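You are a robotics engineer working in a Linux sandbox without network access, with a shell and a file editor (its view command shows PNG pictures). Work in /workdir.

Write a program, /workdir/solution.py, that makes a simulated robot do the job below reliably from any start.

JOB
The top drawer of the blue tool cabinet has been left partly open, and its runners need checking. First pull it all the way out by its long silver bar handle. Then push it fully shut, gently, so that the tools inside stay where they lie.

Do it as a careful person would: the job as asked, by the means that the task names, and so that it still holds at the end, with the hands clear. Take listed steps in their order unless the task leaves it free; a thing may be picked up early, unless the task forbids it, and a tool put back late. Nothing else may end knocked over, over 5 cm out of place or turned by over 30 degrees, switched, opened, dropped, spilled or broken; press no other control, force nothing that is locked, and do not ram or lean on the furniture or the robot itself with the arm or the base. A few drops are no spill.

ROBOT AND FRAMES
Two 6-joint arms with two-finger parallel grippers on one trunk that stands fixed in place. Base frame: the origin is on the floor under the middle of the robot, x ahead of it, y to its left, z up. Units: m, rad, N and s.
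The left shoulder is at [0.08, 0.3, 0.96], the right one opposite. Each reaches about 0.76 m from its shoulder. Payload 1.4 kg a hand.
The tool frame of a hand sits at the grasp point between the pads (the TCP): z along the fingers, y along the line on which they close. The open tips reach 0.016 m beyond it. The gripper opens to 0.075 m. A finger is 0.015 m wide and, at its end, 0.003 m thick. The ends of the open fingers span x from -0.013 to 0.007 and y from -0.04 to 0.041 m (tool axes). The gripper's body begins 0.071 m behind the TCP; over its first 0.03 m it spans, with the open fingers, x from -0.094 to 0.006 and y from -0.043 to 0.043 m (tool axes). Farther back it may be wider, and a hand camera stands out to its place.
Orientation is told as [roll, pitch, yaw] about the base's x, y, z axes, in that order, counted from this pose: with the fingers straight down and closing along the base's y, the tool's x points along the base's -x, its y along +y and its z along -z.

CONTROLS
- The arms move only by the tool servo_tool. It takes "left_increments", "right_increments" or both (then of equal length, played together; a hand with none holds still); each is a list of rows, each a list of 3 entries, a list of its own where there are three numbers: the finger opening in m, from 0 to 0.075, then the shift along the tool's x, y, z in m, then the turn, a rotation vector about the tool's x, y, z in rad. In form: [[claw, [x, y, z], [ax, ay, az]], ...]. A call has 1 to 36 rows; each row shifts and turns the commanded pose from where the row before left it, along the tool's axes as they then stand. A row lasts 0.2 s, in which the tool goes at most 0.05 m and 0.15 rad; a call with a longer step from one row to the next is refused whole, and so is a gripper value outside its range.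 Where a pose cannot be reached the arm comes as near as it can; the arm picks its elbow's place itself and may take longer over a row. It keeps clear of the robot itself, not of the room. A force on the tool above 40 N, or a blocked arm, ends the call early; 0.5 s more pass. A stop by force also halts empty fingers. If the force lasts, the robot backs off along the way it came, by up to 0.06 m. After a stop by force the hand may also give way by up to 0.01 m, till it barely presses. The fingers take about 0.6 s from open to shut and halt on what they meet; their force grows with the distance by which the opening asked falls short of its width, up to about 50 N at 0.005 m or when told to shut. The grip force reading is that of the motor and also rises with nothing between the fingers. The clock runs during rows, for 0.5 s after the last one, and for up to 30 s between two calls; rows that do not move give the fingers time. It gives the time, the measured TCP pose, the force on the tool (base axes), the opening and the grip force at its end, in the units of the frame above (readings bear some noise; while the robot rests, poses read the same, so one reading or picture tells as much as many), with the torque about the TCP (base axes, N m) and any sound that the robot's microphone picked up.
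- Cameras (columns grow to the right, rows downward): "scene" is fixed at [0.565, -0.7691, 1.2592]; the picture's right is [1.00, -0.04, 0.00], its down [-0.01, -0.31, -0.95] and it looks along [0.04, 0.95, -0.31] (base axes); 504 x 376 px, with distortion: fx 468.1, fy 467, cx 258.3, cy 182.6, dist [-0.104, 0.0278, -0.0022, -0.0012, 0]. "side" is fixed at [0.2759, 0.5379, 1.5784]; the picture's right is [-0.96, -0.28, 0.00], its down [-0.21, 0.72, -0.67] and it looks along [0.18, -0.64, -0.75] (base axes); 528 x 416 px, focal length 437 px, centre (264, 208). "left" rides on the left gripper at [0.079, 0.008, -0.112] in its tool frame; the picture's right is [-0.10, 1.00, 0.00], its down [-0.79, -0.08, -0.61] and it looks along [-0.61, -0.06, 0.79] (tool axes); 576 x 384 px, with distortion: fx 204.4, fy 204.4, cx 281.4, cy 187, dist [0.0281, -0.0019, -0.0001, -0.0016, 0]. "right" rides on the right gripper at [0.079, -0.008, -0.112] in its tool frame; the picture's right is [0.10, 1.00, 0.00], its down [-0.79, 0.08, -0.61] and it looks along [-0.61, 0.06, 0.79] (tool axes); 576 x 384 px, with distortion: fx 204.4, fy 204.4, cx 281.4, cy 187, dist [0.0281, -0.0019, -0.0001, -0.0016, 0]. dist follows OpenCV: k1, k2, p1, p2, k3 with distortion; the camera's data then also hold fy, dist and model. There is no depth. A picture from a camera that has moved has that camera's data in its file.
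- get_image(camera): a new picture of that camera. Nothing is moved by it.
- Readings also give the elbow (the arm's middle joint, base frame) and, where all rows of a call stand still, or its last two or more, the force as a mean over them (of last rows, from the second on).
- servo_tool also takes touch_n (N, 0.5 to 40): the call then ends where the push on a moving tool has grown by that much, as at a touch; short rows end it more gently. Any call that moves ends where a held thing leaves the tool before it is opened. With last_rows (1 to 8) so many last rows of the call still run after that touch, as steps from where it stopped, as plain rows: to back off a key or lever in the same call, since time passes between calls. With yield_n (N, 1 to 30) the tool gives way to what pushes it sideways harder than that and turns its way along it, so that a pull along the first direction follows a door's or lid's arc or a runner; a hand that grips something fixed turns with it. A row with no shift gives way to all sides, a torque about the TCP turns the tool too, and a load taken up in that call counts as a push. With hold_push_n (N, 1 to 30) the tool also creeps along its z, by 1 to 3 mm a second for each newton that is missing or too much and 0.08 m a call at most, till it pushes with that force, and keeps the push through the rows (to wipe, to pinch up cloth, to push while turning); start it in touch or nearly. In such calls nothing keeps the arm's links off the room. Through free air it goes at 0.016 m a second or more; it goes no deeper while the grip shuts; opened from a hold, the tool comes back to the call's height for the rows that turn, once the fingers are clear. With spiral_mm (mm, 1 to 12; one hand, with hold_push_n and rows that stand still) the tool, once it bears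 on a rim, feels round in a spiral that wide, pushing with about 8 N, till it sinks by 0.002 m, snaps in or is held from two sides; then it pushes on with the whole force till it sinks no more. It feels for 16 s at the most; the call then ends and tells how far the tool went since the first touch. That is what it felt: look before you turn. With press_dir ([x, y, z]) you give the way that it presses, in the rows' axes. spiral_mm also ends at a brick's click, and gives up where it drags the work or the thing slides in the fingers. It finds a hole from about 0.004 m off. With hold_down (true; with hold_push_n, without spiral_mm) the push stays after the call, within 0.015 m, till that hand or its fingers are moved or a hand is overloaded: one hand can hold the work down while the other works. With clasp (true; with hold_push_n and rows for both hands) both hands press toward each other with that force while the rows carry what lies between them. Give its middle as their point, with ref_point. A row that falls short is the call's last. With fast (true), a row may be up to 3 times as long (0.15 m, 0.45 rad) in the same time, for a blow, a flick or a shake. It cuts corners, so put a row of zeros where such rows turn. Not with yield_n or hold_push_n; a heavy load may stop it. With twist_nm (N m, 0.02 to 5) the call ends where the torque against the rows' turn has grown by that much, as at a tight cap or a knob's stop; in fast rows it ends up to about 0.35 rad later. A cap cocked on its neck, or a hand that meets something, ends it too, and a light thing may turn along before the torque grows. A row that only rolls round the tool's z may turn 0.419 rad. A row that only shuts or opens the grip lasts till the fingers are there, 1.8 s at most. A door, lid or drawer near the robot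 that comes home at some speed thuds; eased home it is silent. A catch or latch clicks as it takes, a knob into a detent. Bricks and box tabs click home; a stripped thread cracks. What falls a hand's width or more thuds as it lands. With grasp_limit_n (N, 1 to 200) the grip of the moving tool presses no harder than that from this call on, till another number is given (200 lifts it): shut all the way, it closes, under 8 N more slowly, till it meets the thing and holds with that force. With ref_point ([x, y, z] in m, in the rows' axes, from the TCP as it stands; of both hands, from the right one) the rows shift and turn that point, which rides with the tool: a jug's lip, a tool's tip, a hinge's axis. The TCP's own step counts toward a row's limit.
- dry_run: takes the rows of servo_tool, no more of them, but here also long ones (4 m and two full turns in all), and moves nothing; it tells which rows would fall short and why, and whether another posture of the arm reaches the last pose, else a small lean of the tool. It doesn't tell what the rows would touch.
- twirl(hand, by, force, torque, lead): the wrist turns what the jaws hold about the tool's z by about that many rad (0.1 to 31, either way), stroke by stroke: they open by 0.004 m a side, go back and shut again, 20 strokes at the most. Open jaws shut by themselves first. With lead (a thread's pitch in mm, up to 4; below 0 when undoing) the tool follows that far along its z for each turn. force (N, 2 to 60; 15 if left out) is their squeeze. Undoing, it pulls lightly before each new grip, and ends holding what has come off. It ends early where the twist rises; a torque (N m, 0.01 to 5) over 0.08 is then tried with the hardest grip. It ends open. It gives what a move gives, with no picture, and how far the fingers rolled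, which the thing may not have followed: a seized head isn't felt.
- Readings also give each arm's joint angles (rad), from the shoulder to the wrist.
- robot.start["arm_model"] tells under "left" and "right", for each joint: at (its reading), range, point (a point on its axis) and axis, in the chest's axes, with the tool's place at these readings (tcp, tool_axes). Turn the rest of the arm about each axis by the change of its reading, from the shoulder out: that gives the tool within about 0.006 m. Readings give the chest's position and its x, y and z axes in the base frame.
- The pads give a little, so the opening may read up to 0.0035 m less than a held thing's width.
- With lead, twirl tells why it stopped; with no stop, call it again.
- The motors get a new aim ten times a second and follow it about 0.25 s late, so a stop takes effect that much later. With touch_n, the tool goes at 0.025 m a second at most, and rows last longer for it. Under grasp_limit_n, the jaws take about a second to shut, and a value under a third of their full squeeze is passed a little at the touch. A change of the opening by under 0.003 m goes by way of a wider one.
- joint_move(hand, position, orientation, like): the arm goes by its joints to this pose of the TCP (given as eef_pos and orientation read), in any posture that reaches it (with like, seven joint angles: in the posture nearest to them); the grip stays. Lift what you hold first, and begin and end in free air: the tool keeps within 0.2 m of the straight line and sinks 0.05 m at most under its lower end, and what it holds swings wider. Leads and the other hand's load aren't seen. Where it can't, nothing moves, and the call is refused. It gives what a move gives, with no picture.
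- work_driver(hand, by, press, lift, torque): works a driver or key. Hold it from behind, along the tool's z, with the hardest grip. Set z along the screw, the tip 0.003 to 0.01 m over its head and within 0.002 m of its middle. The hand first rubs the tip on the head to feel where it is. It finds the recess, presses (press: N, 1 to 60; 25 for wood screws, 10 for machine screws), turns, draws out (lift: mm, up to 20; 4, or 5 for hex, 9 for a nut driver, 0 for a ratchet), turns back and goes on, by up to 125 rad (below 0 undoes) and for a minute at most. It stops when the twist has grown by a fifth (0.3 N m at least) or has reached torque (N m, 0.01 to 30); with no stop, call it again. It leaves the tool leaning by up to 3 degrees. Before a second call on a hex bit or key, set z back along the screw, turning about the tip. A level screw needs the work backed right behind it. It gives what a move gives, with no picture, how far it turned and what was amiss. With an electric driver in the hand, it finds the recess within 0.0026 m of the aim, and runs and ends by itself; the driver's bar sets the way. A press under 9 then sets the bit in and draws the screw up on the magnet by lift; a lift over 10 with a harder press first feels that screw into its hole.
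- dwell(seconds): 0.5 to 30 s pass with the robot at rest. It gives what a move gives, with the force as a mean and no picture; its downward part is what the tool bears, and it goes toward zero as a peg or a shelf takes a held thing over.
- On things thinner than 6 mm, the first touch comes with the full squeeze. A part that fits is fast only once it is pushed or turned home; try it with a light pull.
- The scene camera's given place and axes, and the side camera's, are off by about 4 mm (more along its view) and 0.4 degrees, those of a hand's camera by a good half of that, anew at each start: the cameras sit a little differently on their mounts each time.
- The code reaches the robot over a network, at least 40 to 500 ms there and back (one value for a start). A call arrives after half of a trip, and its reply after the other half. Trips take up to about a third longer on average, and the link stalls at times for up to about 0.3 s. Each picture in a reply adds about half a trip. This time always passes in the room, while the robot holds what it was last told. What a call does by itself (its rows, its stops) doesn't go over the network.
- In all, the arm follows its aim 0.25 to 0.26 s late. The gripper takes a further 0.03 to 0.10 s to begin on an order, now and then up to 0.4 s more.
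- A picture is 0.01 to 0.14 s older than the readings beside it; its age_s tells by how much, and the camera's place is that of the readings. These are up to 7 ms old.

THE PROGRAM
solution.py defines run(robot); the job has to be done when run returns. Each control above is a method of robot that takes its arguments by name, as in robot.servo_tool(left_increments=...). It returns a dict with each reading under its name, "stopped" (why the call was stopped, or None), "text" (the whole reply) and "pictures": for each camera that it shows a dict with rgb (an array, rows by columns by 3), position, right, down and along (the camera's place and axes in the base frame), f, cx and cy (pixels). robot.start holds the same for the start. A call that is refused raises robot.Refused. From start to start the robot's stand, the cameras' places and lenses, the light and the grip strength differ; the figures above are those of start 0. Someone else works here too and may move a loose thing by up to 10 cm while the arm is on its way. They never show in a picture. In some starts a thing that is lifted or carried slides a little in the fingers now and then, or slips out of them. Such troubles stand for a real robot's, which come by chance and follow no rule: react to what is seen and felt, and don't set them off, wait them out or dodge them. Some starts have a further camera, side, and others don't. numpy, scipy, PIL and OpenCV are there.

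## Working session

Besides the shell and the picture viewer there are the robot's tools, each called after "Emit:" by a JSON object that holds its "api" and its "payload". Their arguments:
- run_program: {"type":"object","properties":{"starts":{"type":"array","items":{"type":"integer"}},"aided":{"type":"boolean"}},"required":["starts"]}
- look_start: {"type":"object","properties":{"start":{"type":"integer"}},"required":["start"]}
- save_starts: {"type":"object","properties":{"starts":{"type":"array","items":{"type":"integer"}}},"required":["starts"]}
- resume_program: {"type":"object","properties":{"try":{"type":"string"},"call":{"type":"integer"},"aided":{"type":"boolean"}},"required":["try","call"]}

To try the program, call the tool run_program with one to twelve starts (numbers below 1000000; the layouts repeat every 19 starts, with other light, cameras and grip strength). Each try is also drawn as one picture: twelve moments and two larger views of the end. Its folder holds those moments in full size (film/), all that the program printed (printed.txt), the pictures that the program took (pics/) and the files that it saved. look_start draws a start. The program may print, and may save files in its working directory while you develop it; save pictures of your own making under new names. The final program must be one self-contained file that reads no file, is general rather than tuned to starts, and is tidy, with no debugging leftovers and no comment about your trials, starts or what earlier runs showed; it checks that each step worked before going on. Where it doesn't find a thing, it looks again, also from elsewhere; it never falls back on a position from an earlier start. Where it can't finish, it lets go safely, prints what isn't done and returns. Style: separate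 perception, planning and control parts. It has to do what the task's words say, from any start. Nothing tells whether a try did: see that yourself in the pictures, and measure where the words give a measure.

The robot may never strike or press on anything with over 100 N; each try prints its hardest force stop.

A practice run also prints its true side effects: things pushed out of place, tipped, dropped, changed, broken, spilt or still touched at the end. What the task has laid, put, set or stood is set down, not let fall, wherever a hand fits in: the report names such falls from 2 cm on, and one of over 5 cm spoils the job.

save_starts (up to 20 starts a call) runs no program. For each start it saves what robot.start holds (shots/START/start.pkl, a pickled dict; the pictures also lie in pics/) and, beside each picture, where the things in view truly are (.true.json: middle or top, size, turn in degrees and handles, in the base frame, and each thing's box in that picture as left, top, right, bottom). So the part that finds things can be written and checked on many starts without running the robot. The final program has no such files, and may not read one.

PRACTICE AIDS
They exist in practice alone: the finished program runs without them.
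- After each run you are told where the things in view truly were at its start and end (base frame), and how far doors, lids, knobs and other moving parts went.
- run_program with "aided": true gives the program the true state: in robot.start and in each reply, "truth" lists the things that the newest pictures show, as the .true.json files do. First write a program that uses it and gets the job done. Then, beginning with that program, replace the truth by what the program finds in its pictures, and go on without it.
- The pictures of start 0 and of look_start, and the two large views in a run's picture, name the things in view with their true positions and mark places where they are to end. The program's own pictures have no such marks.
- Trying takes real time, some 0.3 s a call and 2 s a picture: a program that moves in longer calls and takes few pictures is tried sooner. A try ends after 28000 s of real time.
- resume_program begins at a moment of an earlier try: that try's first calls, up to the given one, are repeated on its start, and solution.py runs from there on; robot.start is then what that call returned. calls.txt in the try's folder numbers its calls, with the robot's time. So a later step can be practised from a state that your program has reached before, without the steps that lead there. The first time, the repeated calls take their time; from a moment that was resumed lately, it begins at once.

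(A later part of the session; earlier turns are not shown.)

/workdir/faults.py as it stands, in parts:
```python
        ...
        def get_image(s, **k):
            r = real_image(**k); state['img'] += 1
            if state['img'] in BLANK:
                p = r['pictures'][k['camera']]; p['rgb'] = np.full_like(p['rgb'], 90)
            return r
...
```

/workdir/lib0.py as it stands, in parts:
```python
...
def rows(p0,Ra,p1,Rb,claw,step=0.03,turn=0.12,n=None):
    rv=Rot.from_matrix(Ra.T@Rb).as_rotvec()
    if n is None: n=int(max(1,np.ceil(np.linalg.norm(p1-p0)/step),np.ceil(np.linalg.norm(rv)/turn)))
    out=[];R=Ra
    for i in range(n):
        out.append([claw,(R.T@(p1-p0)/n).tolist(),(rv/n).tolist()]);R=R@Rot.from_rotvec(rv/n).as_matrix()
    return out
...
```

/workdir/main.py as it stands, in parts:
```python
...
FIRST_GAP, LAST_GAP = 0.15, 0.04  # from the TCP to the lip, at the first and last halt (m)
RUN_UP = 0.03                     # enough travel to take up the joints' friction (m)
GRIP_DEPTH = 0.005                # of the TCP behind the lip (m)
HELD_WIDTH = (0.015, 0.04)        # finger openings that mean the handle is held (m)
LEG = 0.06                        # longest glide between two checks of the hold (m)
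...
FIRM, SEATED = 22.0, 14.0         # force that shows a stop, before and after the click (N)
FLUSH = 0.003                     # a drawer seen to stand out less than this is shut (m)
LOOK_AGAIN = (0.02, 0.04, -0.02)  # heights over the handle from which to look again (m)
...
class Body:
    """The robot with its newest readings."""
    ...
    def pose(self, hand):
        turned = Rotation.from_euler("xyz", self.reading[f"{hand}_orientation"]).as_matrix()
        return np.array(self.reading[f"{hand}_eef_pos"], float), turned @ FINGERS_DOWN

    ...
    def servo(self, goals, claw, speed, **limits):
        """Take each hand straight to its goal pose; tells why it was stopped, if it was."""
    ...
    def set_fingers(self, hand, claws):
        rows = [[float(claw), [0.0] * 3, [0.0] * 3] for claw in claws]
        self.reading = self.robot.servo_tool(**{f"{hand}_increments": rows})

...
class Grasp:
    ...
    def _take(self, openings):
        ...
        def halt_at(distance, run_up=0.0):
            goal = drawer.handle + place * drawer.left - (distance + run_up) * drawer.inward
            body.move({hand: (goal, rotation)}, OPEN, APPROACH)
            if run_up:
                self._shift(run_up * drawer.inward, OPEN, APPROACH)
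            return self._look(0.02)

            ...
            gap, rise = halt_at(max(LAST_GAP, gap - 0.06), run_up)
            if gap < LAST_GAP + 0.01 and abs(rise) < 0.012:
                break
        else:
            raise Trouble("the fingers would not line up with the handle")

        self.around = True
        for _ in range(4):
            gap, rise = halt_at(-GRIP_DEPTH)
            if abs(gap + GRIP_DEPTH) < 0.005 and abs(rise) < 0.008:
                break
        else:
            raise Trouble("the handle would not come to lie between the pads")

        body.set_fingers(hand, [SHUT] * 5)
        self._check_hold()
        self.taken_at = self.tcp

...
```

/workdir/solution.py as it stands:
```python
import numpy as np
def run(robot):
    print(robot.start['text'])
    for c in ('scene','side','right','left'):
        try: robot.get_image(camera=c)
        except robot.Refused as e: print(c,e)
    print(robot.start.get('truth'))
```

Emit:
{"api": "resume_program", "payload": {"try": "017_start101", "call": 68, "aided": true}}

```text
start 101: the program ran to its end; ended at 113 s after 4 calls; force stops 0; side effects: cabinet drawer5 is still touched; picture: runs/018_start101/film.png
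truly, at the start (base frame, m): top tool cabinet drawer middle [0.802, -0.1, 0.852], slid to 0.08 (shut 0.0, open 0.375)
truly, at the end (base frame, m): top tool cabinet drawer middle [0.88, -0.1, 0.852], slid to 0.0021 (shut 0.0, open 0.375); kitchen scale tare button middle [0.862, 0.015, 0.979], slid to -0.0 (shut 0.0, open 0.002); kitchen scale middle [0.948, 0.07, 0.969], turned -90.0 degrees; second tool cabinet drawer middle [0.882, -0.1, 0.726], slid to 0.0 (shut 0.0, open 0.375); contact cleaner can middle [1.038, -0.15, 1.041], turned -100.0 degrees; soda crystals tub middle [0.938, -0.3, 1.014], turned -90.0 degrees; third tool cabinet drawer middle [0.882, -0.1, 0.599], slid to 0.0 (shut 0.0, open 0.375); lid middle [0.938, -0.3, 1.066], turned -90.0 degrees; lid middle [1.038, -0.15, 1.113], turned -100.0 degrees
truly, parts that move: top tool cabinet drawer slides from 0 (shut) to 375 (open) mm: 80 at the start, 2.1 to 375 on the way, 2.1 at the end; kitchen scale tare button slides from 0 (shut) to 2 (open) mm: -0 at the start, -0 to -0 on the way, -0 at the end; second tool cabinet drawer slides from 0 (shut) to 375 (open) mm: 0 at the start, 0 to 0 on the way, 0 at the end; third tool cabinet drawer slides from 0 (shut) to 375 (open) mm: 0 at the start, 0 to 0 on the way, 0 at the end
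the tool's z of: [0.349, -2.618]
chest position: [-0.0004, -0.0002, 0.96]
chest axes: [[1.0, 0.0, 0.0006], [0.0, 1.0, 0.0002], [-0.0006, -0.0002, 1.0]]
[{'name': 'top tool cabinet drawer', 'centre': [0.88, -0.1, 0.852], 'handles': [[0.724, -0.1, 0.912]], 'moves': 'slides', 'axis': [-1.0, 0.0, 0.0], 'now': 0.0021, 'shut_open': [0.0, 0.375]}, {'name': 'kitchen scale tare button', 'centre': [0.862, 0.015, 0.979], 'handles': [[0.862, 0.015, 0.981]], 'moves': 'slides', 'axis': [0.0, 0.0, -1.0], 'now': -0.0, 'shut_open': [0.0, 0.002]}, {'name': 'hex key set', 'centre': [0.897, -0.04, 0.833], 'size': [0.105, 0.036, 0.028], 'yaw': 175.0, 'tilt': 0, 'foot_top_z': [0.819, 0.847]}, {'name': 'stubby screwdriver', 'centre': [0.887, -0.13, 0.835], 'size': [0.095, 0.036, 0.033], 'yaw': -175.0, 'tilt': 0, 'foot_top_z': [0.819, 0.852], 'handles': [[0.913, -0.128, 0.835]]}, {'name': 'kitchen scale', 'centre': [0.948, 0.07, 0.969], 'size': [0.17, 0.22, 0.018], 'yaw': -90.0, 'tilt': 0, 'foot_top_z': [0.96, 0.978]}, {'name': 'second tool cabinet drawer', 'centre': [0.882, -0.1, 0.726], 'handles': [[0.726, -0.1, 0.785]], 'moves': 'slides', 'axis': [-1.0, 0.0, 0.0], 'now': 0.0, 'shut_open': [0.0, 0.375]}, {'name': 'pliers', 'centre': [0.926, 0.088, 0.827], 'size': [0.173, 0.04, 0.016], 'yaw': -178.0, 'tilt': 1, 'foot_top_z': [0.817, 0.836], 'handles': [[0.966, 0.081, 0.826]]}, {'name': 'nut driver', 'centre': [0.947, -0.22, 0.834], 'size': [0.229, 0.034, 0.03], 'yaw': 178.0, 'tilt': 0, 'foot_top_z': [0.819, 0.849], 'handles': [[1.015, -0.222, 0.834]]}, {'name': 'contact cleaner can', 'centre': [1.038, -0.15, 1.041], 'size': [0.066, 0.066, 0.162], 'yaw': -100.0, 'tilt': 0, 'foot_top_z': [0.96, 1.121]}, {'name': 'soda crystals tub', 'centre': [0.938, -0.3, 1.014], 'size': [0.11, 0.11, 0.107], 'yaw':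 -90.0, 'tilt': 0, 'foot_top_z': [0.96, 1.067]}, {'name': 'third tool cabinet drawer', 'centre': [0.882, -0.1, 0.599], 'handles': [[0.726, -0.1, 0.659]], 'moves': 'slides', 'axis': [-1.0, 0.0, 0.0], 'now': 0.0, 'shut_open': [0.0, 0.375]}, {'name': 'flat screwdriver', 'centre': [0.947, -0.31, 0.834], 'size': [0.214, 0.034, 0.031], 'yaw': -178.0, 'tilt': 0, 'foot_top_z': [0.819, 0.85], 'handles': [[1.007, -0.308, 0.834]]}, {'name': 'lid', 'centre': [0.938, -0.3, 1.066], 'size': [0.118, 0.118, 0.01], 'yaw': -90.0, 'tilt': 0, 'foot_top_z': [1.061, 1.071]}, {'name': 'lid', 'centre': [1.038, -0.15, 1.113], 'size': [0.066, 0.066, 0.046], 'yaw': -100.0, 'tilt': 0, 'foot_top_z': [1.09, 1.136]}]
```

```bash
cd /workdir && ls runs/018_start101/pics runs/018_start101/film | head -40; python3 - <<'EOF'
import cv2,glob,numpy as np
fs=[f for f in sorted(glob.glob('runs/018_start101/pics/*.png')) if not f.split('/')[-1].startswith('000')]
print(fs)
ims=[cv2.resize(cv2.imread(f),(900,640),interpolation=cv2.INTER_CUBIC) for f in fs]
while len(ims)%2: ims.append(ims[0]*0)
cv2.imwrite('pics/s.png',np.vstack([np.hstack(ims[i:i+2]) for i in range(0,len(ims),2)]))
EOF
```

```text
runs/018_start101/film:
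00_0s.png
01_12s.png
02_19s.png
03_32s.png
04_46s.png
05_59s.png
06_65s.png
07_78s.png
08_92s.png
09_103s.png
10_109s.png
11_113s.png

runs/018_start101/pics:
087_scene.json
087_scene.png
088_side.json
088_side.png
089_right.json
089_right.png
090_left.json
090_left.png
['runs/018_start101/pics/087_scene.png', 'runs/018_start101/pics/088_side.png', 'runs/018_start101/pics/089_right.png', 'runs/018_start101/pics/090_left.png']
```

View /workdir/pics/s.png

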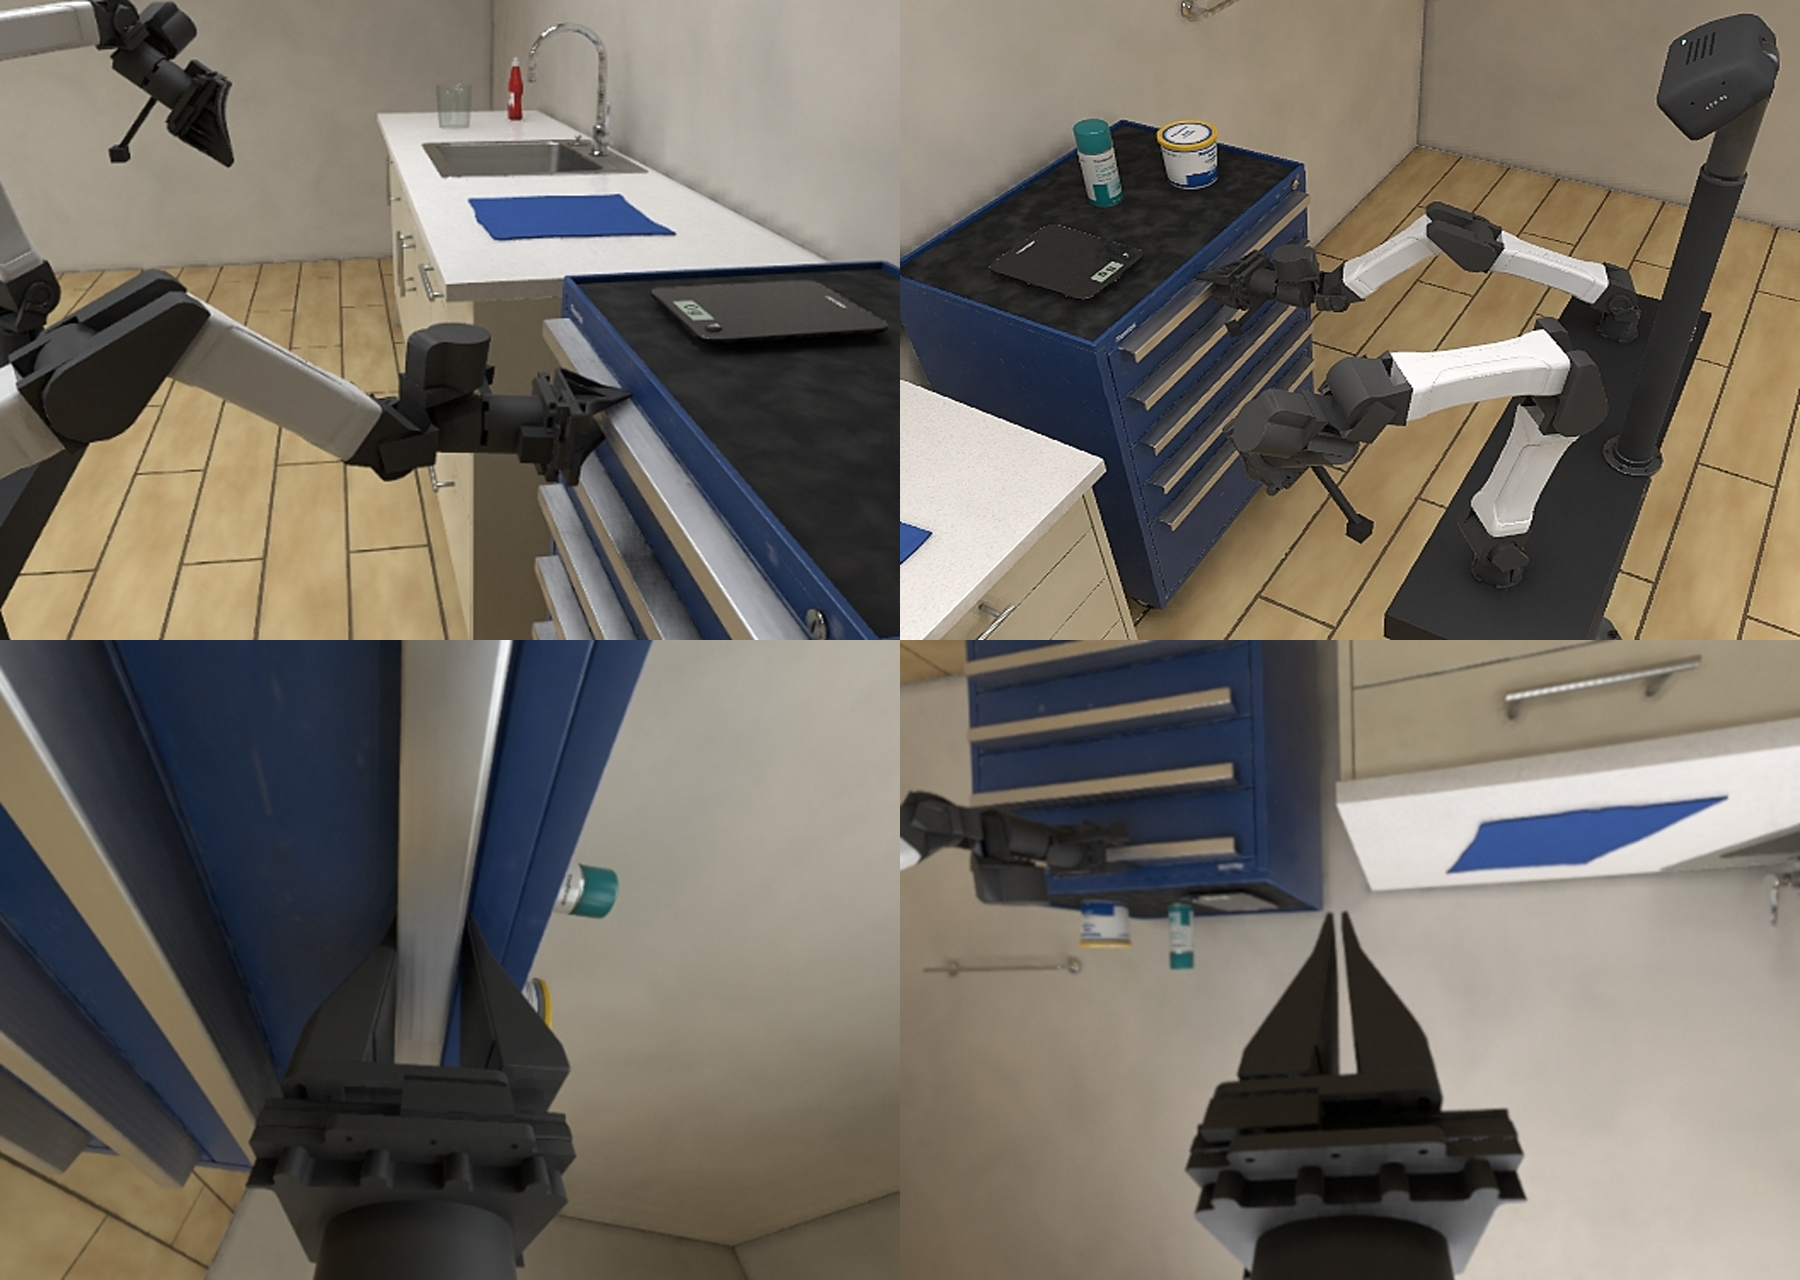

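```bash
cd /workdir && python3 - <<'EOF'
import cv2,numpy as np
a=cv2.imread('runs/018_start101/pics/087_scene.png')[200:290,290:400]
b=cv2.imread('runs/018_start101/pics/089_right.png')[130:240,220:354]
cv2.imwrite('pics/z.png',np.hstack([cv2.resize(x,(880,720),interpolation=cv2.INTER_CUBIC) for x in (a,b)]))
EOF
cp main.py m.py; cat main.py > solution.py; cat >> solution.py <<'EOF'

def run(robot):
    body=Body(robot)
    def show(t):
        r=body.reading
        print(t,r['right_eef_pos'],r['right_contact_force'],r['right_grip_width'],[x['now'] for x in r.get('truth',[]) if x['name'].startswith('top tool')],'click' in r['text'],r['stopped'])
    def sh(d,claw,v=0.0075):
        p,R=body.pose('right');body.servo({'right':(p+d,R)},claw,v)
    sh(np.array([-0.003,0,0]),0.0);show('unload')
    body.set_fingers('right',[0.033]*4);show('ease')
    sh(np.array([-0.012,0,0.005]),0.033);show('back')
    body.set_fingers('right',[0.0]*5);show('shut')
    for i in range(14):
        sh(np.array([0.0012,0,0]),0.0);show('push')
        if body.reading['right_contact_force'][0]<-22: break
    robot.get_image(camera='scene')
EOF
```

```text
(no output)
```

View /workdir/pics/z.png

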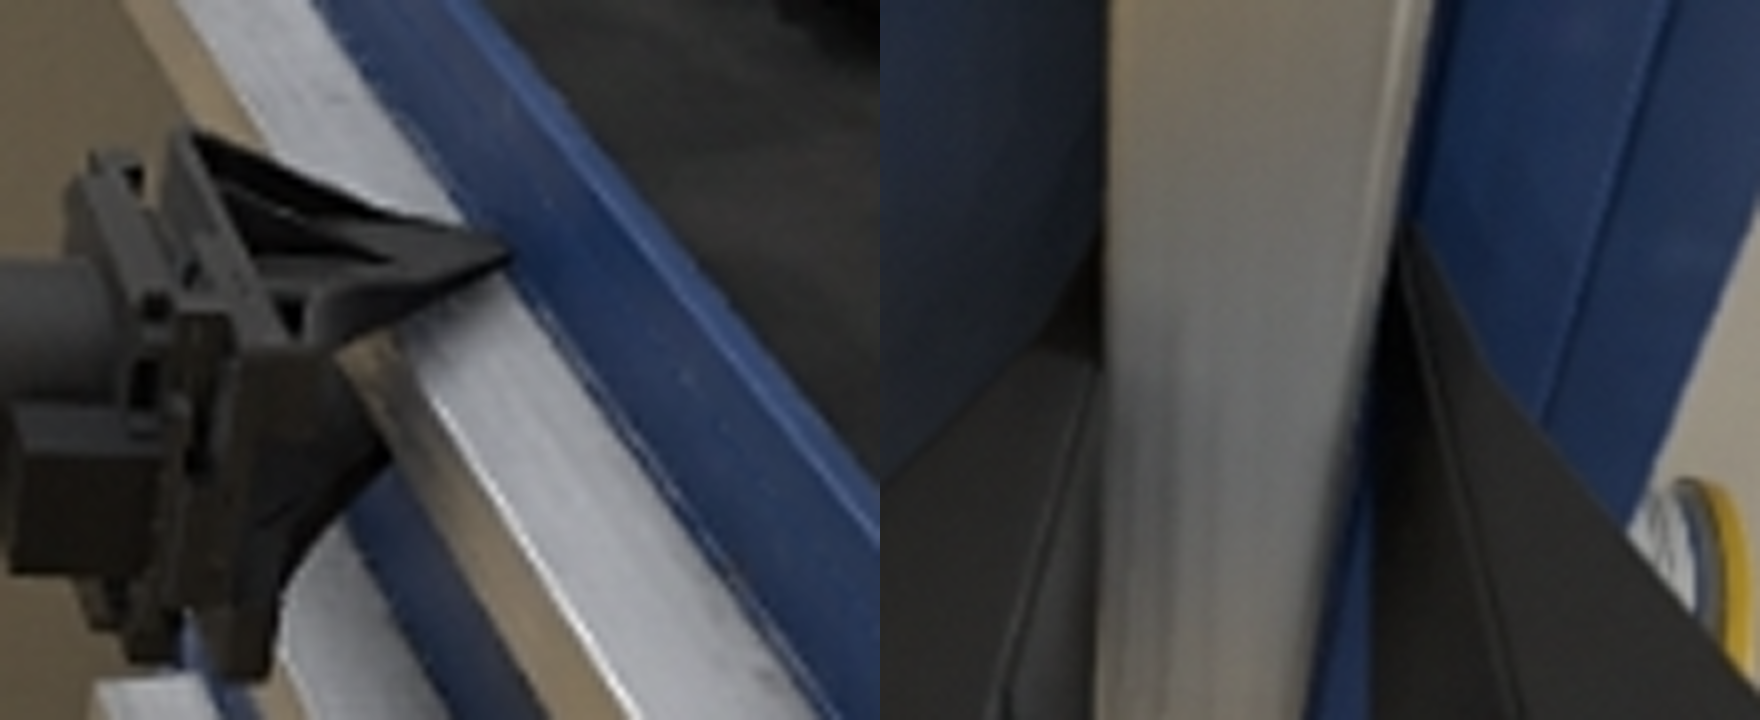

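Emit:
{"api": "resume_program", "payload": {"try": "017_start101", "call": 68, "aided": true}}

```text
start 101: the program ran to its end; ended at 127 s after 13 calls; force stops 0; side effects: cabinet drawer5 is still touched; picture: runs/019_start101/film.png
truly, at the start (base frame, m): top tool cabinet drawer middle [0.802, -0.1, 0.852], slid to 0.08 (shut 0.0, open 0.375)
truly, at the end (base frame, m): top tool cabinet drawer middle [0.882, -0.1, 0.852], slid to -0.0 (shut 0.0, open 0.375); kitchen scale tare button middle [0.862, 0.015, 0.979], slid to -0.0 (shut 0.0, open 0.002); kitchen scale middle [0.948, 0.07, 0.969], turned -90.0 degrees; second tool cabinet drawer middle [0.882, -0.1, 0.726], slid to 0.0 (shut 0.0, open 0.375); contact cleaner can middle [1.038, -0.15, 1.041], turned -100.0 degrees; soda crystals tub middle [0.938, -0.3, 1.014], turned -90.0 degrees; third tool cabinet drawer middle [0.882, -0.1, 0.599], slid to 0.0 (shut 0.0, open 0.375); lid middle [0.938, -0.3, 1.066], turned -90.0 degrees; lid middle [1.038, -0.15, 1.113], turned -100.0 degrees
truly, parts that move: top tool cabinet drawer slides from 0 (shut) to 375 (open) mm: 80 at the start, -0 to 80 on the way, -0 at the end; kitchen scale tare button slides from 0 (shut) to 2 (open) mm: -0 at the start, -0 to -0 on the way, -0 at the end; second tool cabinet drawer slides from 0 (shut) to 375 (open) mm: 0 at the start, 0 to 0 on the way, 0 at the end; third tool cabinet drawer slides from 0 (shut) to 375 (open) mm: 0 at the start, 0 to 0 on the way, 0 at the end
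unload [0.751, -0.0391, 0.9116] [-14.0, -5.2, 0.2] 0.0284 [0.0021] False None
ease [0.7506, -0.0402, 0.9098] [-8.8, -4.3, 0.0] 0.0332 [0.0021] False None
back [0.7412, -0.0403, 0.9082] [7.3, 2.6, -2.3] 0.0332 [0.0021] False None
shut [0.7413, -0.04, 0.9114] [6.5, 2.8, -1.3] 0.0261 [0.002] False None
push [0.7414, -0.04, 0.9112] [0.9, -0.5, 0.6] 0.026 [0.002] False None
push [0.7414, -0.04, 0.9114] [2.7, 0.9, -0.9] 0.026 [0.002] False None
push [0.7423, -0.0414, 0.9108] [-5.5, -3.1, 0.5] 0.026 [0.002] False None
push [0.742, -0.0401, 0.9109] [-11.9, -5.4, -0.3] 0.0261 [0.0018] False None
push [0.7436, -0.0407, 0.9114] [-11.8, -4.6, 0.0] 0.0261 [0.0007] True None
push [0.7441, -0.0403, 0.9108] [-11.3, -4.1, 0.7] 0.0261 [-0.0] False None
push [0.7445, -0.0405, 0.9105] [-19.5, -7.4, 0.3] 0.0261 [-0.0] False None
push [0.7446, -0.0403, 0.9106] [-23.9, -10.3, 1.7] 0.0261 [-0.0] False None
```

```bash
cd /workdir && python3 - <<'EOF'
s=open('main.py').read()
def rep(old,new):
    global s
    assert s.count(old)==1,old
    s=s.replace(old,new)
rep('''RUN_UP = 0.03                     # enough travel to take up the joints' friction (m)
GRIP_DEPTH = 0.005                # of the TCP behind the lip (m)
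''','''GRIP_GAP = 0.003                  # in the grip: keeps the upper fingertip off the cabinet (m)
RUN_UP = 0.03                     # enough travel to take up the joints' friction (m)
''')
rep("halt_at(-GRIP_DEPTH)","halt_at(GRIP_GAP)")
rep("abs(gap + GRIP_DEPTH) < 0.005","abs(gap - GRIP_GAP) < 0.004")
rep("FLUSH = 0.003  ","FLUSH = 0.0015 ")
assert 'GRIP_DEPTH' not in s
open('main.py','w').write(s)
EOF
cat main.py devwrap.py > solution.py; python3 -c "import solution"; awk 'length>100' main.py; grep -n "FLUSH =" main.py
```

```text
322:FLUSH = 0.0015                    # a drawer seen to stand out less than this is shut (m)
```

Emit:
{"api": "run_program", "payload": {"starts": [101,32,25,21,26,30,39,23,29,31,15,13], "aided": true}}

```text
start 101: the program ran to its end; ended at 126 s after 74 calls; force stops 0; side effects: none; picture: runs/020_start101/film.png
truly, at the start (base frame, m): top tool cabinet drawer middle [0.802, -0.1, 0.852], slid to 0.08 (shut 0.0, open 0.375)
truly, at the end (base frame, m): top tool cabinet drawer middle [0.882, -0.1, 0.852], slid to 0.0 (shut 0.0, open 0.375)
truly, parts that move: top tool cabinet drawer slides from 0 (shut) to 375 (open) mm: 80 at the start, -0 to 375 on the way, 0 at the end; kitchen scale tare button slides from 0 (shut) to 2 (open) mm: -0 at the start, -0 to -0 on the way, -0 at the end; second tool cabinet drawer slides from 0 (shut) to 375 (open) mm: 0 at the start, 0 to 0 on the way, 0 at the end; third tool cabinet drawer slides from 0 (shut) to 375 (open) mm: 0 at the start, 0 to 0 on the way, 0 at the end
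The drawer is out at its stop, about 0.38 m.
The drawer is shut, flush with the others, and the hands are clear.

start 32: the program ran to its end; ended at 113 s after 83 calls; force stops 0; side effects: none; picture: runs/020_start32/film.png
truly, at the start (base frame, m): top tool cabinet drawer middle [0.852, -0.05, 0.852], slid to 0.08 (shut 0.0, open 0.375)
truly, at the end (base frame, m): top tool cabinet drawer middle [0.932, -0.05, 0.852], slid to 0.0001 (shut 0.0, open 0.375)
truly, parts that move: top tool cabinet drawer slides from 0 (shut) to 375 (open) mm: 80 at the start, -0 to 375 on the way, 0.1 at the end; kitchen scale tare button slides from 0 (shut) to 2 (open) mm: -0 at the start, -0 to -0 on the way, -0 at the end; second tool cabinet drawer slides from 0 (shut) to 375 (open) mm: 0 at the start, 0 to 0 on the way, 0 at the end; third tool cabinet drawer slides from 0 (shut) to 375 (open) mm: 0 at the start, 0 to 0 on the way, 0 at the end
The drawer is out at its stop, about 0.38 m.
The drawer is shut, flush with the others, and the hands are clear.

start 25: the program ran to its end; ended at 117 s after 78 calls; force stops 0; side effects: none; picture: runs/020_start25/film.png
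truly, at the start (base frame, m): top tool cabinet drawer middle [0.802, -0.1, 0.852], slid to 0.08 (shut 0.0, open 0.375)
truly, at the end (base frame, m): top tool cabinet drawer middle [0.882, -0.1, 0.852], slid to 0.0 (shut 0.0, open 0.375)
truly, parts that move: top tool cabinet drawer slides from 0 (shut) to 375 (open) mm: 80 at the start, -0 to 375 on the way, 0 at the end; kitchen scale tare button slides from 0 (shut) to 2 (open) mm: -0 at the start, -0 to -0 on the way, -0 at the end; second tool cabinet drawer slides from 0 (shut) to 375 (open) mm: 0 at the start, 0 to 0 on the way, 0 at the end; third tool cabinet drawer slides from 0 (shut) to 375 (open) mm: 0 at the start, 0 to 0 on the way, 0 at the end
The drawer is out at its stop, about 0.37 m.
The drawer is shut, flush with the others, and the hands are clear.

start 21: the program ran to its end; ended at 116 s after 79 calls; force stops 0; side effects: none; picture: runs/020_start21/film.png
truly, at the start (base frame, m): top tool cabinet drawer middle [0.802, -0.05, 0.852], slid to 0.08 (shut 0.0, open 0.375)
truly, at the end (base frame, m): top tool cabinet drawer middle [0.882, -0.05, 0.852], slid to 0.0002 (shut 0.0, open 0.375)
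truly, parts that move: top tool cabinet drawer slides from 0 (shut) to 375 (open) mm: 80 at the start, -0 to 375 on the way, 0.2 at the end; kitchen scale tare button slides from 0 (shut) to 2 (open) mm: -0 at the start, -0 to -0 on the way, -0 at the end; second tool cabinet drawer slides from 0 (shut) to 375 (open) mm: 0 at the start, 0 to 0 on the way, 0 at the end; third tool cabinet drawer slides from 0 (shut) to 375 (open) mm: 0 at the start, 0 to 0 on the way, 0 at the end
The drawer is out at its stop, about 0.37 m.
The drawer is shut, flush with the others, and the hands are clear.

start 26: the program ran to its end; ended at 107 s after 76 calls; force stops 0; side effects: none; picture: runs/020_start26/film.png
truly, at the start (base frame, m): top tool cabinet drawer middle [0.852, -0.05, 0.852], slid to 0.08 (shut 0.0, open 0.375)
truly, at the end (base frame, m): top tool cabinet drawer middle [0.932, -0.05, 0.852], slid to 0.0002 (shut 0.0, open 0.375)
truly, parts that move: top tool cabinet drawer slides from 0 (shut) to 375 (open) mm: 80 at the start, -0 to 375 on the way, 0.2 at the end; kitchen scale tare button slides from 0 (shut) to 2 (open) mm: -0 at the start, -0 to -0 on the way, -0 at the end; second tool cabinet drawer slides from 0 (shut) to 375 (open) mm: 0 at the start, 0 to 0 on the way, 0 at the end; third tool cabinet drawer slides from 0 (shut) to 375 (open) mm: 0 at the start, 0 to 0 on the way, 0 at the end
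The drawer is out at its stop, about 0.37 m.
The drawer is shut, flush with the others, and the hands are clear.

start 30: the program ran to its end; ended at 131 s after 84 calls; force stops 0; side effects: none; picture: runs/020_start30/film.png
truly, at the start (base frame, m): top tool cabinet drawer middle [0.802, -0.05, 0.852], slid to 0.08 (shut 0.0, open 0.375)
truly, at the end (base frame, m): top tool cabinet drawer middle [0.882, -0.05, 0.852], slid to 0.0 (shut 0.0, open 0.375)
truly, parts that move: top tool cabinet drawer slides from 0 (shut) to 375 (open) mm: 80 at the start, 0 to 375 on the way, 0 at the end; kitchen scale tare button slides from 0 (shut) to 2 (open) mm: -0 at the start, -0 to -0 on the way, -0 at the end; second tool cabinet drawer slides from 0 (shut) to 375 (open) mm: 0 at the start, 0 to 0 on the way, 0 at the end; third tool cabinet drawer slides from 0 (shut) to 375 (open) mm: 0 at the start, 0 to 0 on the way, 0 at the end
The drawer is out at its stop, about 0.37 m.
The drawer is shut, flush with the others, and the hands are clear.

start 39: the program ran to its end; ended at 118 s after 73 calls; force stops 0; side effects: none; picture: runs/020_start39/film.png
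truly, at the start (base frame, m): top tool cabinet drawer middle [0.852, -0.05, 0.852], slid to 0.08 (shut 0.0, open 0.375)
truly, at the end (base frame, m): top tool cabinet drawer middle [0.932, -0.05, 0.852], slid to 0.0003 (shut 0.0, open 0.375)
truly, parts that move: top tool cabinet drawer slides from 0 (shut) to 375 (open) mm: 80 at the start, 0.2 to 375 on the way, 0.3 at the end; kitchen scale tare button slides from 0 (shut) to 2 (open) mm: -0 at the start, -0 to -0 on the way, -0 at the end; second tool cabinet drawer slides from 0 (shut) to 375 (open) mm: 0 at the start, 0 to 0 on the way, 0 at the end; third tool cabinet drawer slides from 0 (shut) to 375 (open) mm: 0 at the start, 0 to 0 on the way, 0 at the end
The drawer is out at its stop, about 0.37 m.
The drawer is shut, flush with the others, and the hands are clear.

start 23: the program ran to its end; ended at 114 s after 77 calls; force stops 0; side effects: none; picture: runs/020_start23/film.png
truly, at the start (base frame, m): top tool cabinet drawer middle [0.852, -0.05, 0.852], slid to 0.08 (shut 0.0, open 0.375)
truly, at the end (base frame, m): top tool cabinet drawer middle [0.932, -0.05, 0.852], slid to -0.0 (shut 0.0, open 0.375)
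truly, parts that move: top tool cabinet drawer slides from 0 (shut) to 375 (open) mm: 80 at the start, -0 to 375 on the way, -0 at the end; kitchen scale tare button slides from 0 (shut) to 2 (open) mm: -0 at the start, -0 to -0 on the way, -0 at the end; second tool cabinet drawer slides from 0 (shut) to 375 (open) mm: 0 at the start, 0 to 0 on the way, 0 at the end; third tool cabinet drawer slides from 0 (shut) to 375 (open) mm: 0 at the start, 0 to 0 on the way, 0 at the end
The drawer is out at its stop, about 0.37 m.
The drawer is shut, flush with the others, and the hands are clear.

start 29: the program ran to its end; ended at 122 s after 82 calls; force stops 0; side effects: none; picture: runs/020_start29/film.png
truly, at the start (base frame, m): top tool cabinet drawer middle [0.852, -0.05, 0.852], slid to 0.08 (shut 0.0, open 0.375)
truly, at the end (base frame, m): top tool cabinet drawer middle [0.932, -0.05, 0.852], slid to 0.0001 (shut 0.0, open 0.375)
truly, parts that move: top tool cabinet drawer slides from 0 (shut) to 375 (open) mm: 80 at the start, -0 to 375 on the way, 0.1 at the end; kitchen scale tare button slides from 0 (shut) to 2 (open) mm: -0 at the start, -0 to -0 on the way, -0 at the end; second tool cabinet drawer slides from 0 (shut) to 375 (open) mm: 0 at the start, 0 to 0 on the way, 0 at the end; third tool cabinet drawer slides from 0 (shut) to 375 (open) mm: 0 at the start, 0 to 0 on the way, 0 at the end
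The drawer is out at its stop, about 0.36 m.
The drawer is shut, flush with the others, and the hands are clear.

start 31: the program ran to its end; ended at 124 s after 85 calls; force stops 0; side effects: none; picture: runs/020_start31/film.png
truly, at the start (base frame, m): top tool cabinet drawer middle [0.802, -0.1, 0.852], slid to 0.08 (shut 0.0, open 0.375)
truly, at the end (base frame, m): top tool cabinet drawer middle [0.882, -0.1, 0.852], slid to 0.0 (shut 0.0, open 0.375)
truly, parts that move: top tool cabinet drawer slides from 0 (shut) to 375 (open) mm: 80 at the start, -0 to 375 on the way, 0 at the end; kitchen scale tare button slides from 0 (shut) to 2 (open) mm: -0 at the start, -0 to -0 on the way, -0 at the end; second tool cabinet drawer slides from 0 (shut) to 375 (open) mm: 0 at the start, 0 to 0 on the way, 0 at the end; third tool cabinet drawer slides from 0 (shut) to 375 (open) mm: 0 at the start, 0 to 0 on the way, 0 at the end
The drawer is out at its stop, about 0.36 m.
The drawer is shut, flush with the others, and the hands are clear.

start 15: the program ran to its end; ended at 140 s after 79 calls; force stops 0; side effects: none; picture: runs/020_start15/film.png
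truly, at the start (base frame, m): top tool cabinet drawer middle [0.852, -0.05, 0.852], slid to 0.08 (shut 0.0, open 0.375)
truly, at the end (base frame, m): top tool cabinet drawer middle [0.932, -0.05, 0.852], slid to 0.0001 (shut 0.0, open 0.375)
truly, parts that move: top tool cabinet drawer slides from 0 (shut) to 375 (open) mm: 80 at the start, 0 to 375 on the way, 0.1 at the end; kitchen scale tare button slides from 0 (shut) to 2 (open) mm: -0 at the start, -0 to -0 on the way, -0 at the end; second tool cabinet drawer slides from 0 (shut) to 375 (open) mm: 0 at the start, 0 to 0 on the way, 0 at the end; third tool cabinet drawer slides from 0 (shut) to 375 (open) mm: 0 at the start, 0 to 0 on the way, 0 at the end
The drawer is out at its stop, about 0.37 m.
The drawer is shut, flush with the others, and the hands are clear.

start 13: the program ran to its end; ended at 107 s after 74 calls; force stops 0; side effects: none; picture: runs/020_start13/film.png
truly, at the start (base frame, m): top tool cabinet drawer middle [0.852, -0.05, 0.852], slid to 0.08 (shut 0.0, open 0.375)
truly, at the end (base frame, m): top tool cabinet drawer middle [0.932, -0.05, 0.852], slid to 0.0001 (shut 0.0, open 0.375)
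truly, parts that move: top tool cabinet drawer slides from 0 (shut) to 375 (open) mm: 80 at the start, -0 to 375 on the way, 0.1 at the end; kitchen scale tare button slides from 0 (shut) to 2 (open) mm: -0 at the start, -0 to -0 on the way, -0 at the end; second tool cabinet drawer slides from 0 (shut) to 375 (open) mm: 0 at the start, 0 to 0 on the way, 0 at the end; third tool cabinet drawer slides from 0 (shut) to 375 (open) mm: 0 at the start, 0 to 0 on the way, 0 at the end
The drawer is out at its stop, about 0.38 m.
The drawer is shut, flush with the others, and the hands are clear.
```

```bash
cd /workdir && python3 summ.py 'runs/020_*'; python3 - <<'EOF'
import re,glob
for d in sorted(glob.glob('runs/020_*')):
    T=open(d+'/out.txt').read().split('\n');rows=[]
    for l in T:
        m=re.search(r"^\s*([\d.]+) (\S+) (\w) n=\d+ d=\S+ (\[.*?\]) F (\[.*?\]) w (\S+) q \[(.*?)\] (\[.*?\]) (.*)",l)
        if m: rows.append((m[2],eval(m[4]),eval(m[5]),float(m[6]),[float(x) for x in m[7].split()],eval(m[8]),m[9]))
    o=d+' '+[l for l in T if 'measure_lip' in l][-1].split('lip')[1]
    g=[r for r in rows if '_take/set_f' in r[0]][0]
    back=[r for r in rows if '_push' in r[0] and r[5] and r[5][0]<0.09][0]
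    o+=f' slip {1e3*(back[1][0]+back[5][0]-g[1][0]-g[5][0]):.1f} w {g[3]} {back[3]}'
    for i,r in enumerate(rows):
        if 'let_go/set_f' in r[0] and rows[i-1][3]>0.01:
            a,b,c,e=rows[i-1:i+3]
            o+=f' | x {a[1][0]:.3f} drop {1e3*(b[1][2]-a[1][2]):.0f} then {1e3*(e[1][2]-a[1][2]):.0f} drawer {a[5]} {b[5]} {e[5]}'
    print(o)
EOF
```

```text
start101 open [0.0702, -0.0002] looks 4 dry 1 trouble 0 y -0.04 nudge [0.0799] w 0.0254 0.0265 Fpull 26.1 Fcreep -16.3 Fseat [-17.3] Fz 8.4 j4 1.33 j6 1.81 elb 1.09 stops 1 click [[0.0005]] set()
start13 open [0.0682, 0.0] looks 4 dry 3 trouble 0 y -0.1 nudge [0.08] w 0.0259 0.0265 Fpull 28.4 Fcreep -16.8 Fseat [-23.2] Fz 8.2 j4 1.44 j6 1.68 elb 0.96 stops 1 click [[0.0011]] set()
start15 open [0.0717, -0.0008] looks 4 dry 2 trouble 0 y -0.07 nudge [0.0799] w 0.0256 0.0258 Fpull 31.6 Fcreep -17.9 Fseat [-9.1, -16.1] Fz 5.0 j4 1.32 j6 1.73 elb 0.96 stops 1 click [[0.0009]] set()
start21 open [0.066, 0.0] looks 4 dry 1 trouble 0 y -0.04 nudge [0.08] w 0.0259 0.0265 Fpull 26.9 Fcreep -16.1 Fseat [-13.4, -19.4] Fz 9.0 j4 1.22 j6 1.92 elb 1.31 stops 1 click [[0.0009]] set()
start23 open [0.0698, 0.0] looks 4 dry 3 trouble 0 y -0.1 nudge [0.0798] w 0.0255 0.026 Fpull 27.4 Fcreep -19.1 Fseat [-14.8] Fz 5.0 j4 1.45 j6 1.74 elb 0.91 stops 1 click [[0.0008]] set()
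start25 open [0.0677, -0.0] looks 4 dry 1 trouble 0 y -0.04 nudge [0.08] w 0.0241 0.0247 Fpull 26.1 Fcreep -14.9 Fseat [-19.3] Fz 3.6 j4 1.26 j6 1.93 elb 1.22 stops 1 click [[0.0009]] set()
start26 open [0.0687, 0.0005] looks 4 dry 2 trouble 0 y -0.07 nudge [0.08] w 0.0262 0.0273 Fpull 26.6 Fcreep -18.6 Fseat [-20.3] Fz 7.3 j4 1.29 j6 1.77 elb 0.93 stops 1 click [[0.0001]] set()
start29 open [0.0707, -0.0002] looks 4 dry 1 trouble 0 y -0.04 nudge [0.08] w 0.0252 0.0255 Fpull 26.1 Fcreep -19.3 Fseat [-20.3] Fz 3.5 j4 1.21 j6 1.78 elb 0.83 stops 1 click [[0.001]] set()
start30 open [0.0652, 0.0002] looks 4 dry 1 trouble 0 y -0.04 nudge [0.08] w 0.0244 0.0247 Fpull 29.1 Fcreep -14.6 Fseat [-10.6, -18.9] Fz 2.6 j4 1.17 j6 1.98 elb 1.34 stops 1 click [[0.0011]] set()
start31 open [0.0653, -0.0012] looks 4 dry 1 trouble 0 y -0.04 nudge [0.08] w 0.0245 0.0253 Fpull 26.6 Fcreep -15.6 Fseat [-7.8, -16.1] Fz 3.1 j4 1.24 j6 1.95 elb 1.25 stops 1 click [[0.0003]] set()
start32 open [0.0689, 0.0] looks 4 dry 10 trouble 0 y -0.13 nudge [0.08] w 0.027 0.0283 Fpull 25.8 Fcreep -17.0 Fseat [-12.3, -16.9] Fz 8.3 j4 1.34 j6 1.68 elb 1.01 stops 2 click [[0.0008]] set()
start39 open [0.069, 0.0003] looks 4 dry 2 trouble 0 y -0.07 nudge [0.0792] w 0.027 0.0282 Fpull 27.0 Fcreep -14.5 Fseat [-15.7] Fz 6.1 j4 1.25 j6 1.85 elb 0.92 stops 1 click [[0.0011]] set()
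runs/020_start101  [ 0.0011 -0.0004] slip -0.3 w 0.0257 0.026 | x 0.745 drop -2 then -14 drawer [-0.0] [0.0] [0.0]
runs/020_start13  [ 0.0009 -0.0027] slip -1.1 w 0.0262 0.0264 | x 0.779 drop 0 then -14 drawer [-0.0] [-0.0] [0.0001]
runs/020_start15  [ 0.0052 -0.0013] slip -0.4 w 0.0258 0.0256 | x 0.769 drop 0 then -12 drawer [0.0] [-0.0] [0.0001]
runs/020_start21  [ 0.0021 -0.002 ] slip -0.6 w 0.0265 0.0262 | x 0.717 drop 1 then -14 drawer [-0.0] [-0.0] [0.0002]
runs/020_start23  [0.0015 0.0011] slip -0.9 w 0.0261 0.0259 | x 0.783 drop 0 then -13 drawer [-0.0] [-0.0] [-0.0]
runs/020_start25  [ 0.0041 -0.0025] slip -0.2 w 0.0247 0.0243 | x 0.726 drop 2 then -11 drawer [-0.0] [0.0] [0.0]
runs/020_start26  [0.003  0.0008] slip -1.6 w 0.0273 0.0272 | x 0.772 drop 1 then -15 drawer [-0.0] [-0.0] [0.0002]
runs/020_start29  [ 0.0058 -0.0058] slip -1.1 w 0.0255 0.0253 | x 0.768 drop 0 then -15 drawer [-0.0] [-0.0] [0.0001]
runs/020_start30  [ 0.0041 -0.0019] slip -0.5 w 0.0245 0.0247 | x 0.708 drop 2 then -11 drawer [-0.0] [0.0] [0.0]
runs/020_start31  [ 0.0031 -0.0007] slip -0.4 w 0.0253 0.025 | x 0.723 drop 2 then -14 drawer [-0.0] [-0.0] [0.0]
runs/020_start32  [0.0017 0.0008] slip -1.5 w 0.0279 0.028 | x 0.780 drop -1 then -13 drawer [-0.0] [-0.0] [0.0001]
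runs/020_start39  [ 0.0023 -0.0001] slip -1.2 w 0.0284 0.0271 | x 0.773 drop 2 then -15 drawer [0.0002] [0.0002] [0.0003]
```

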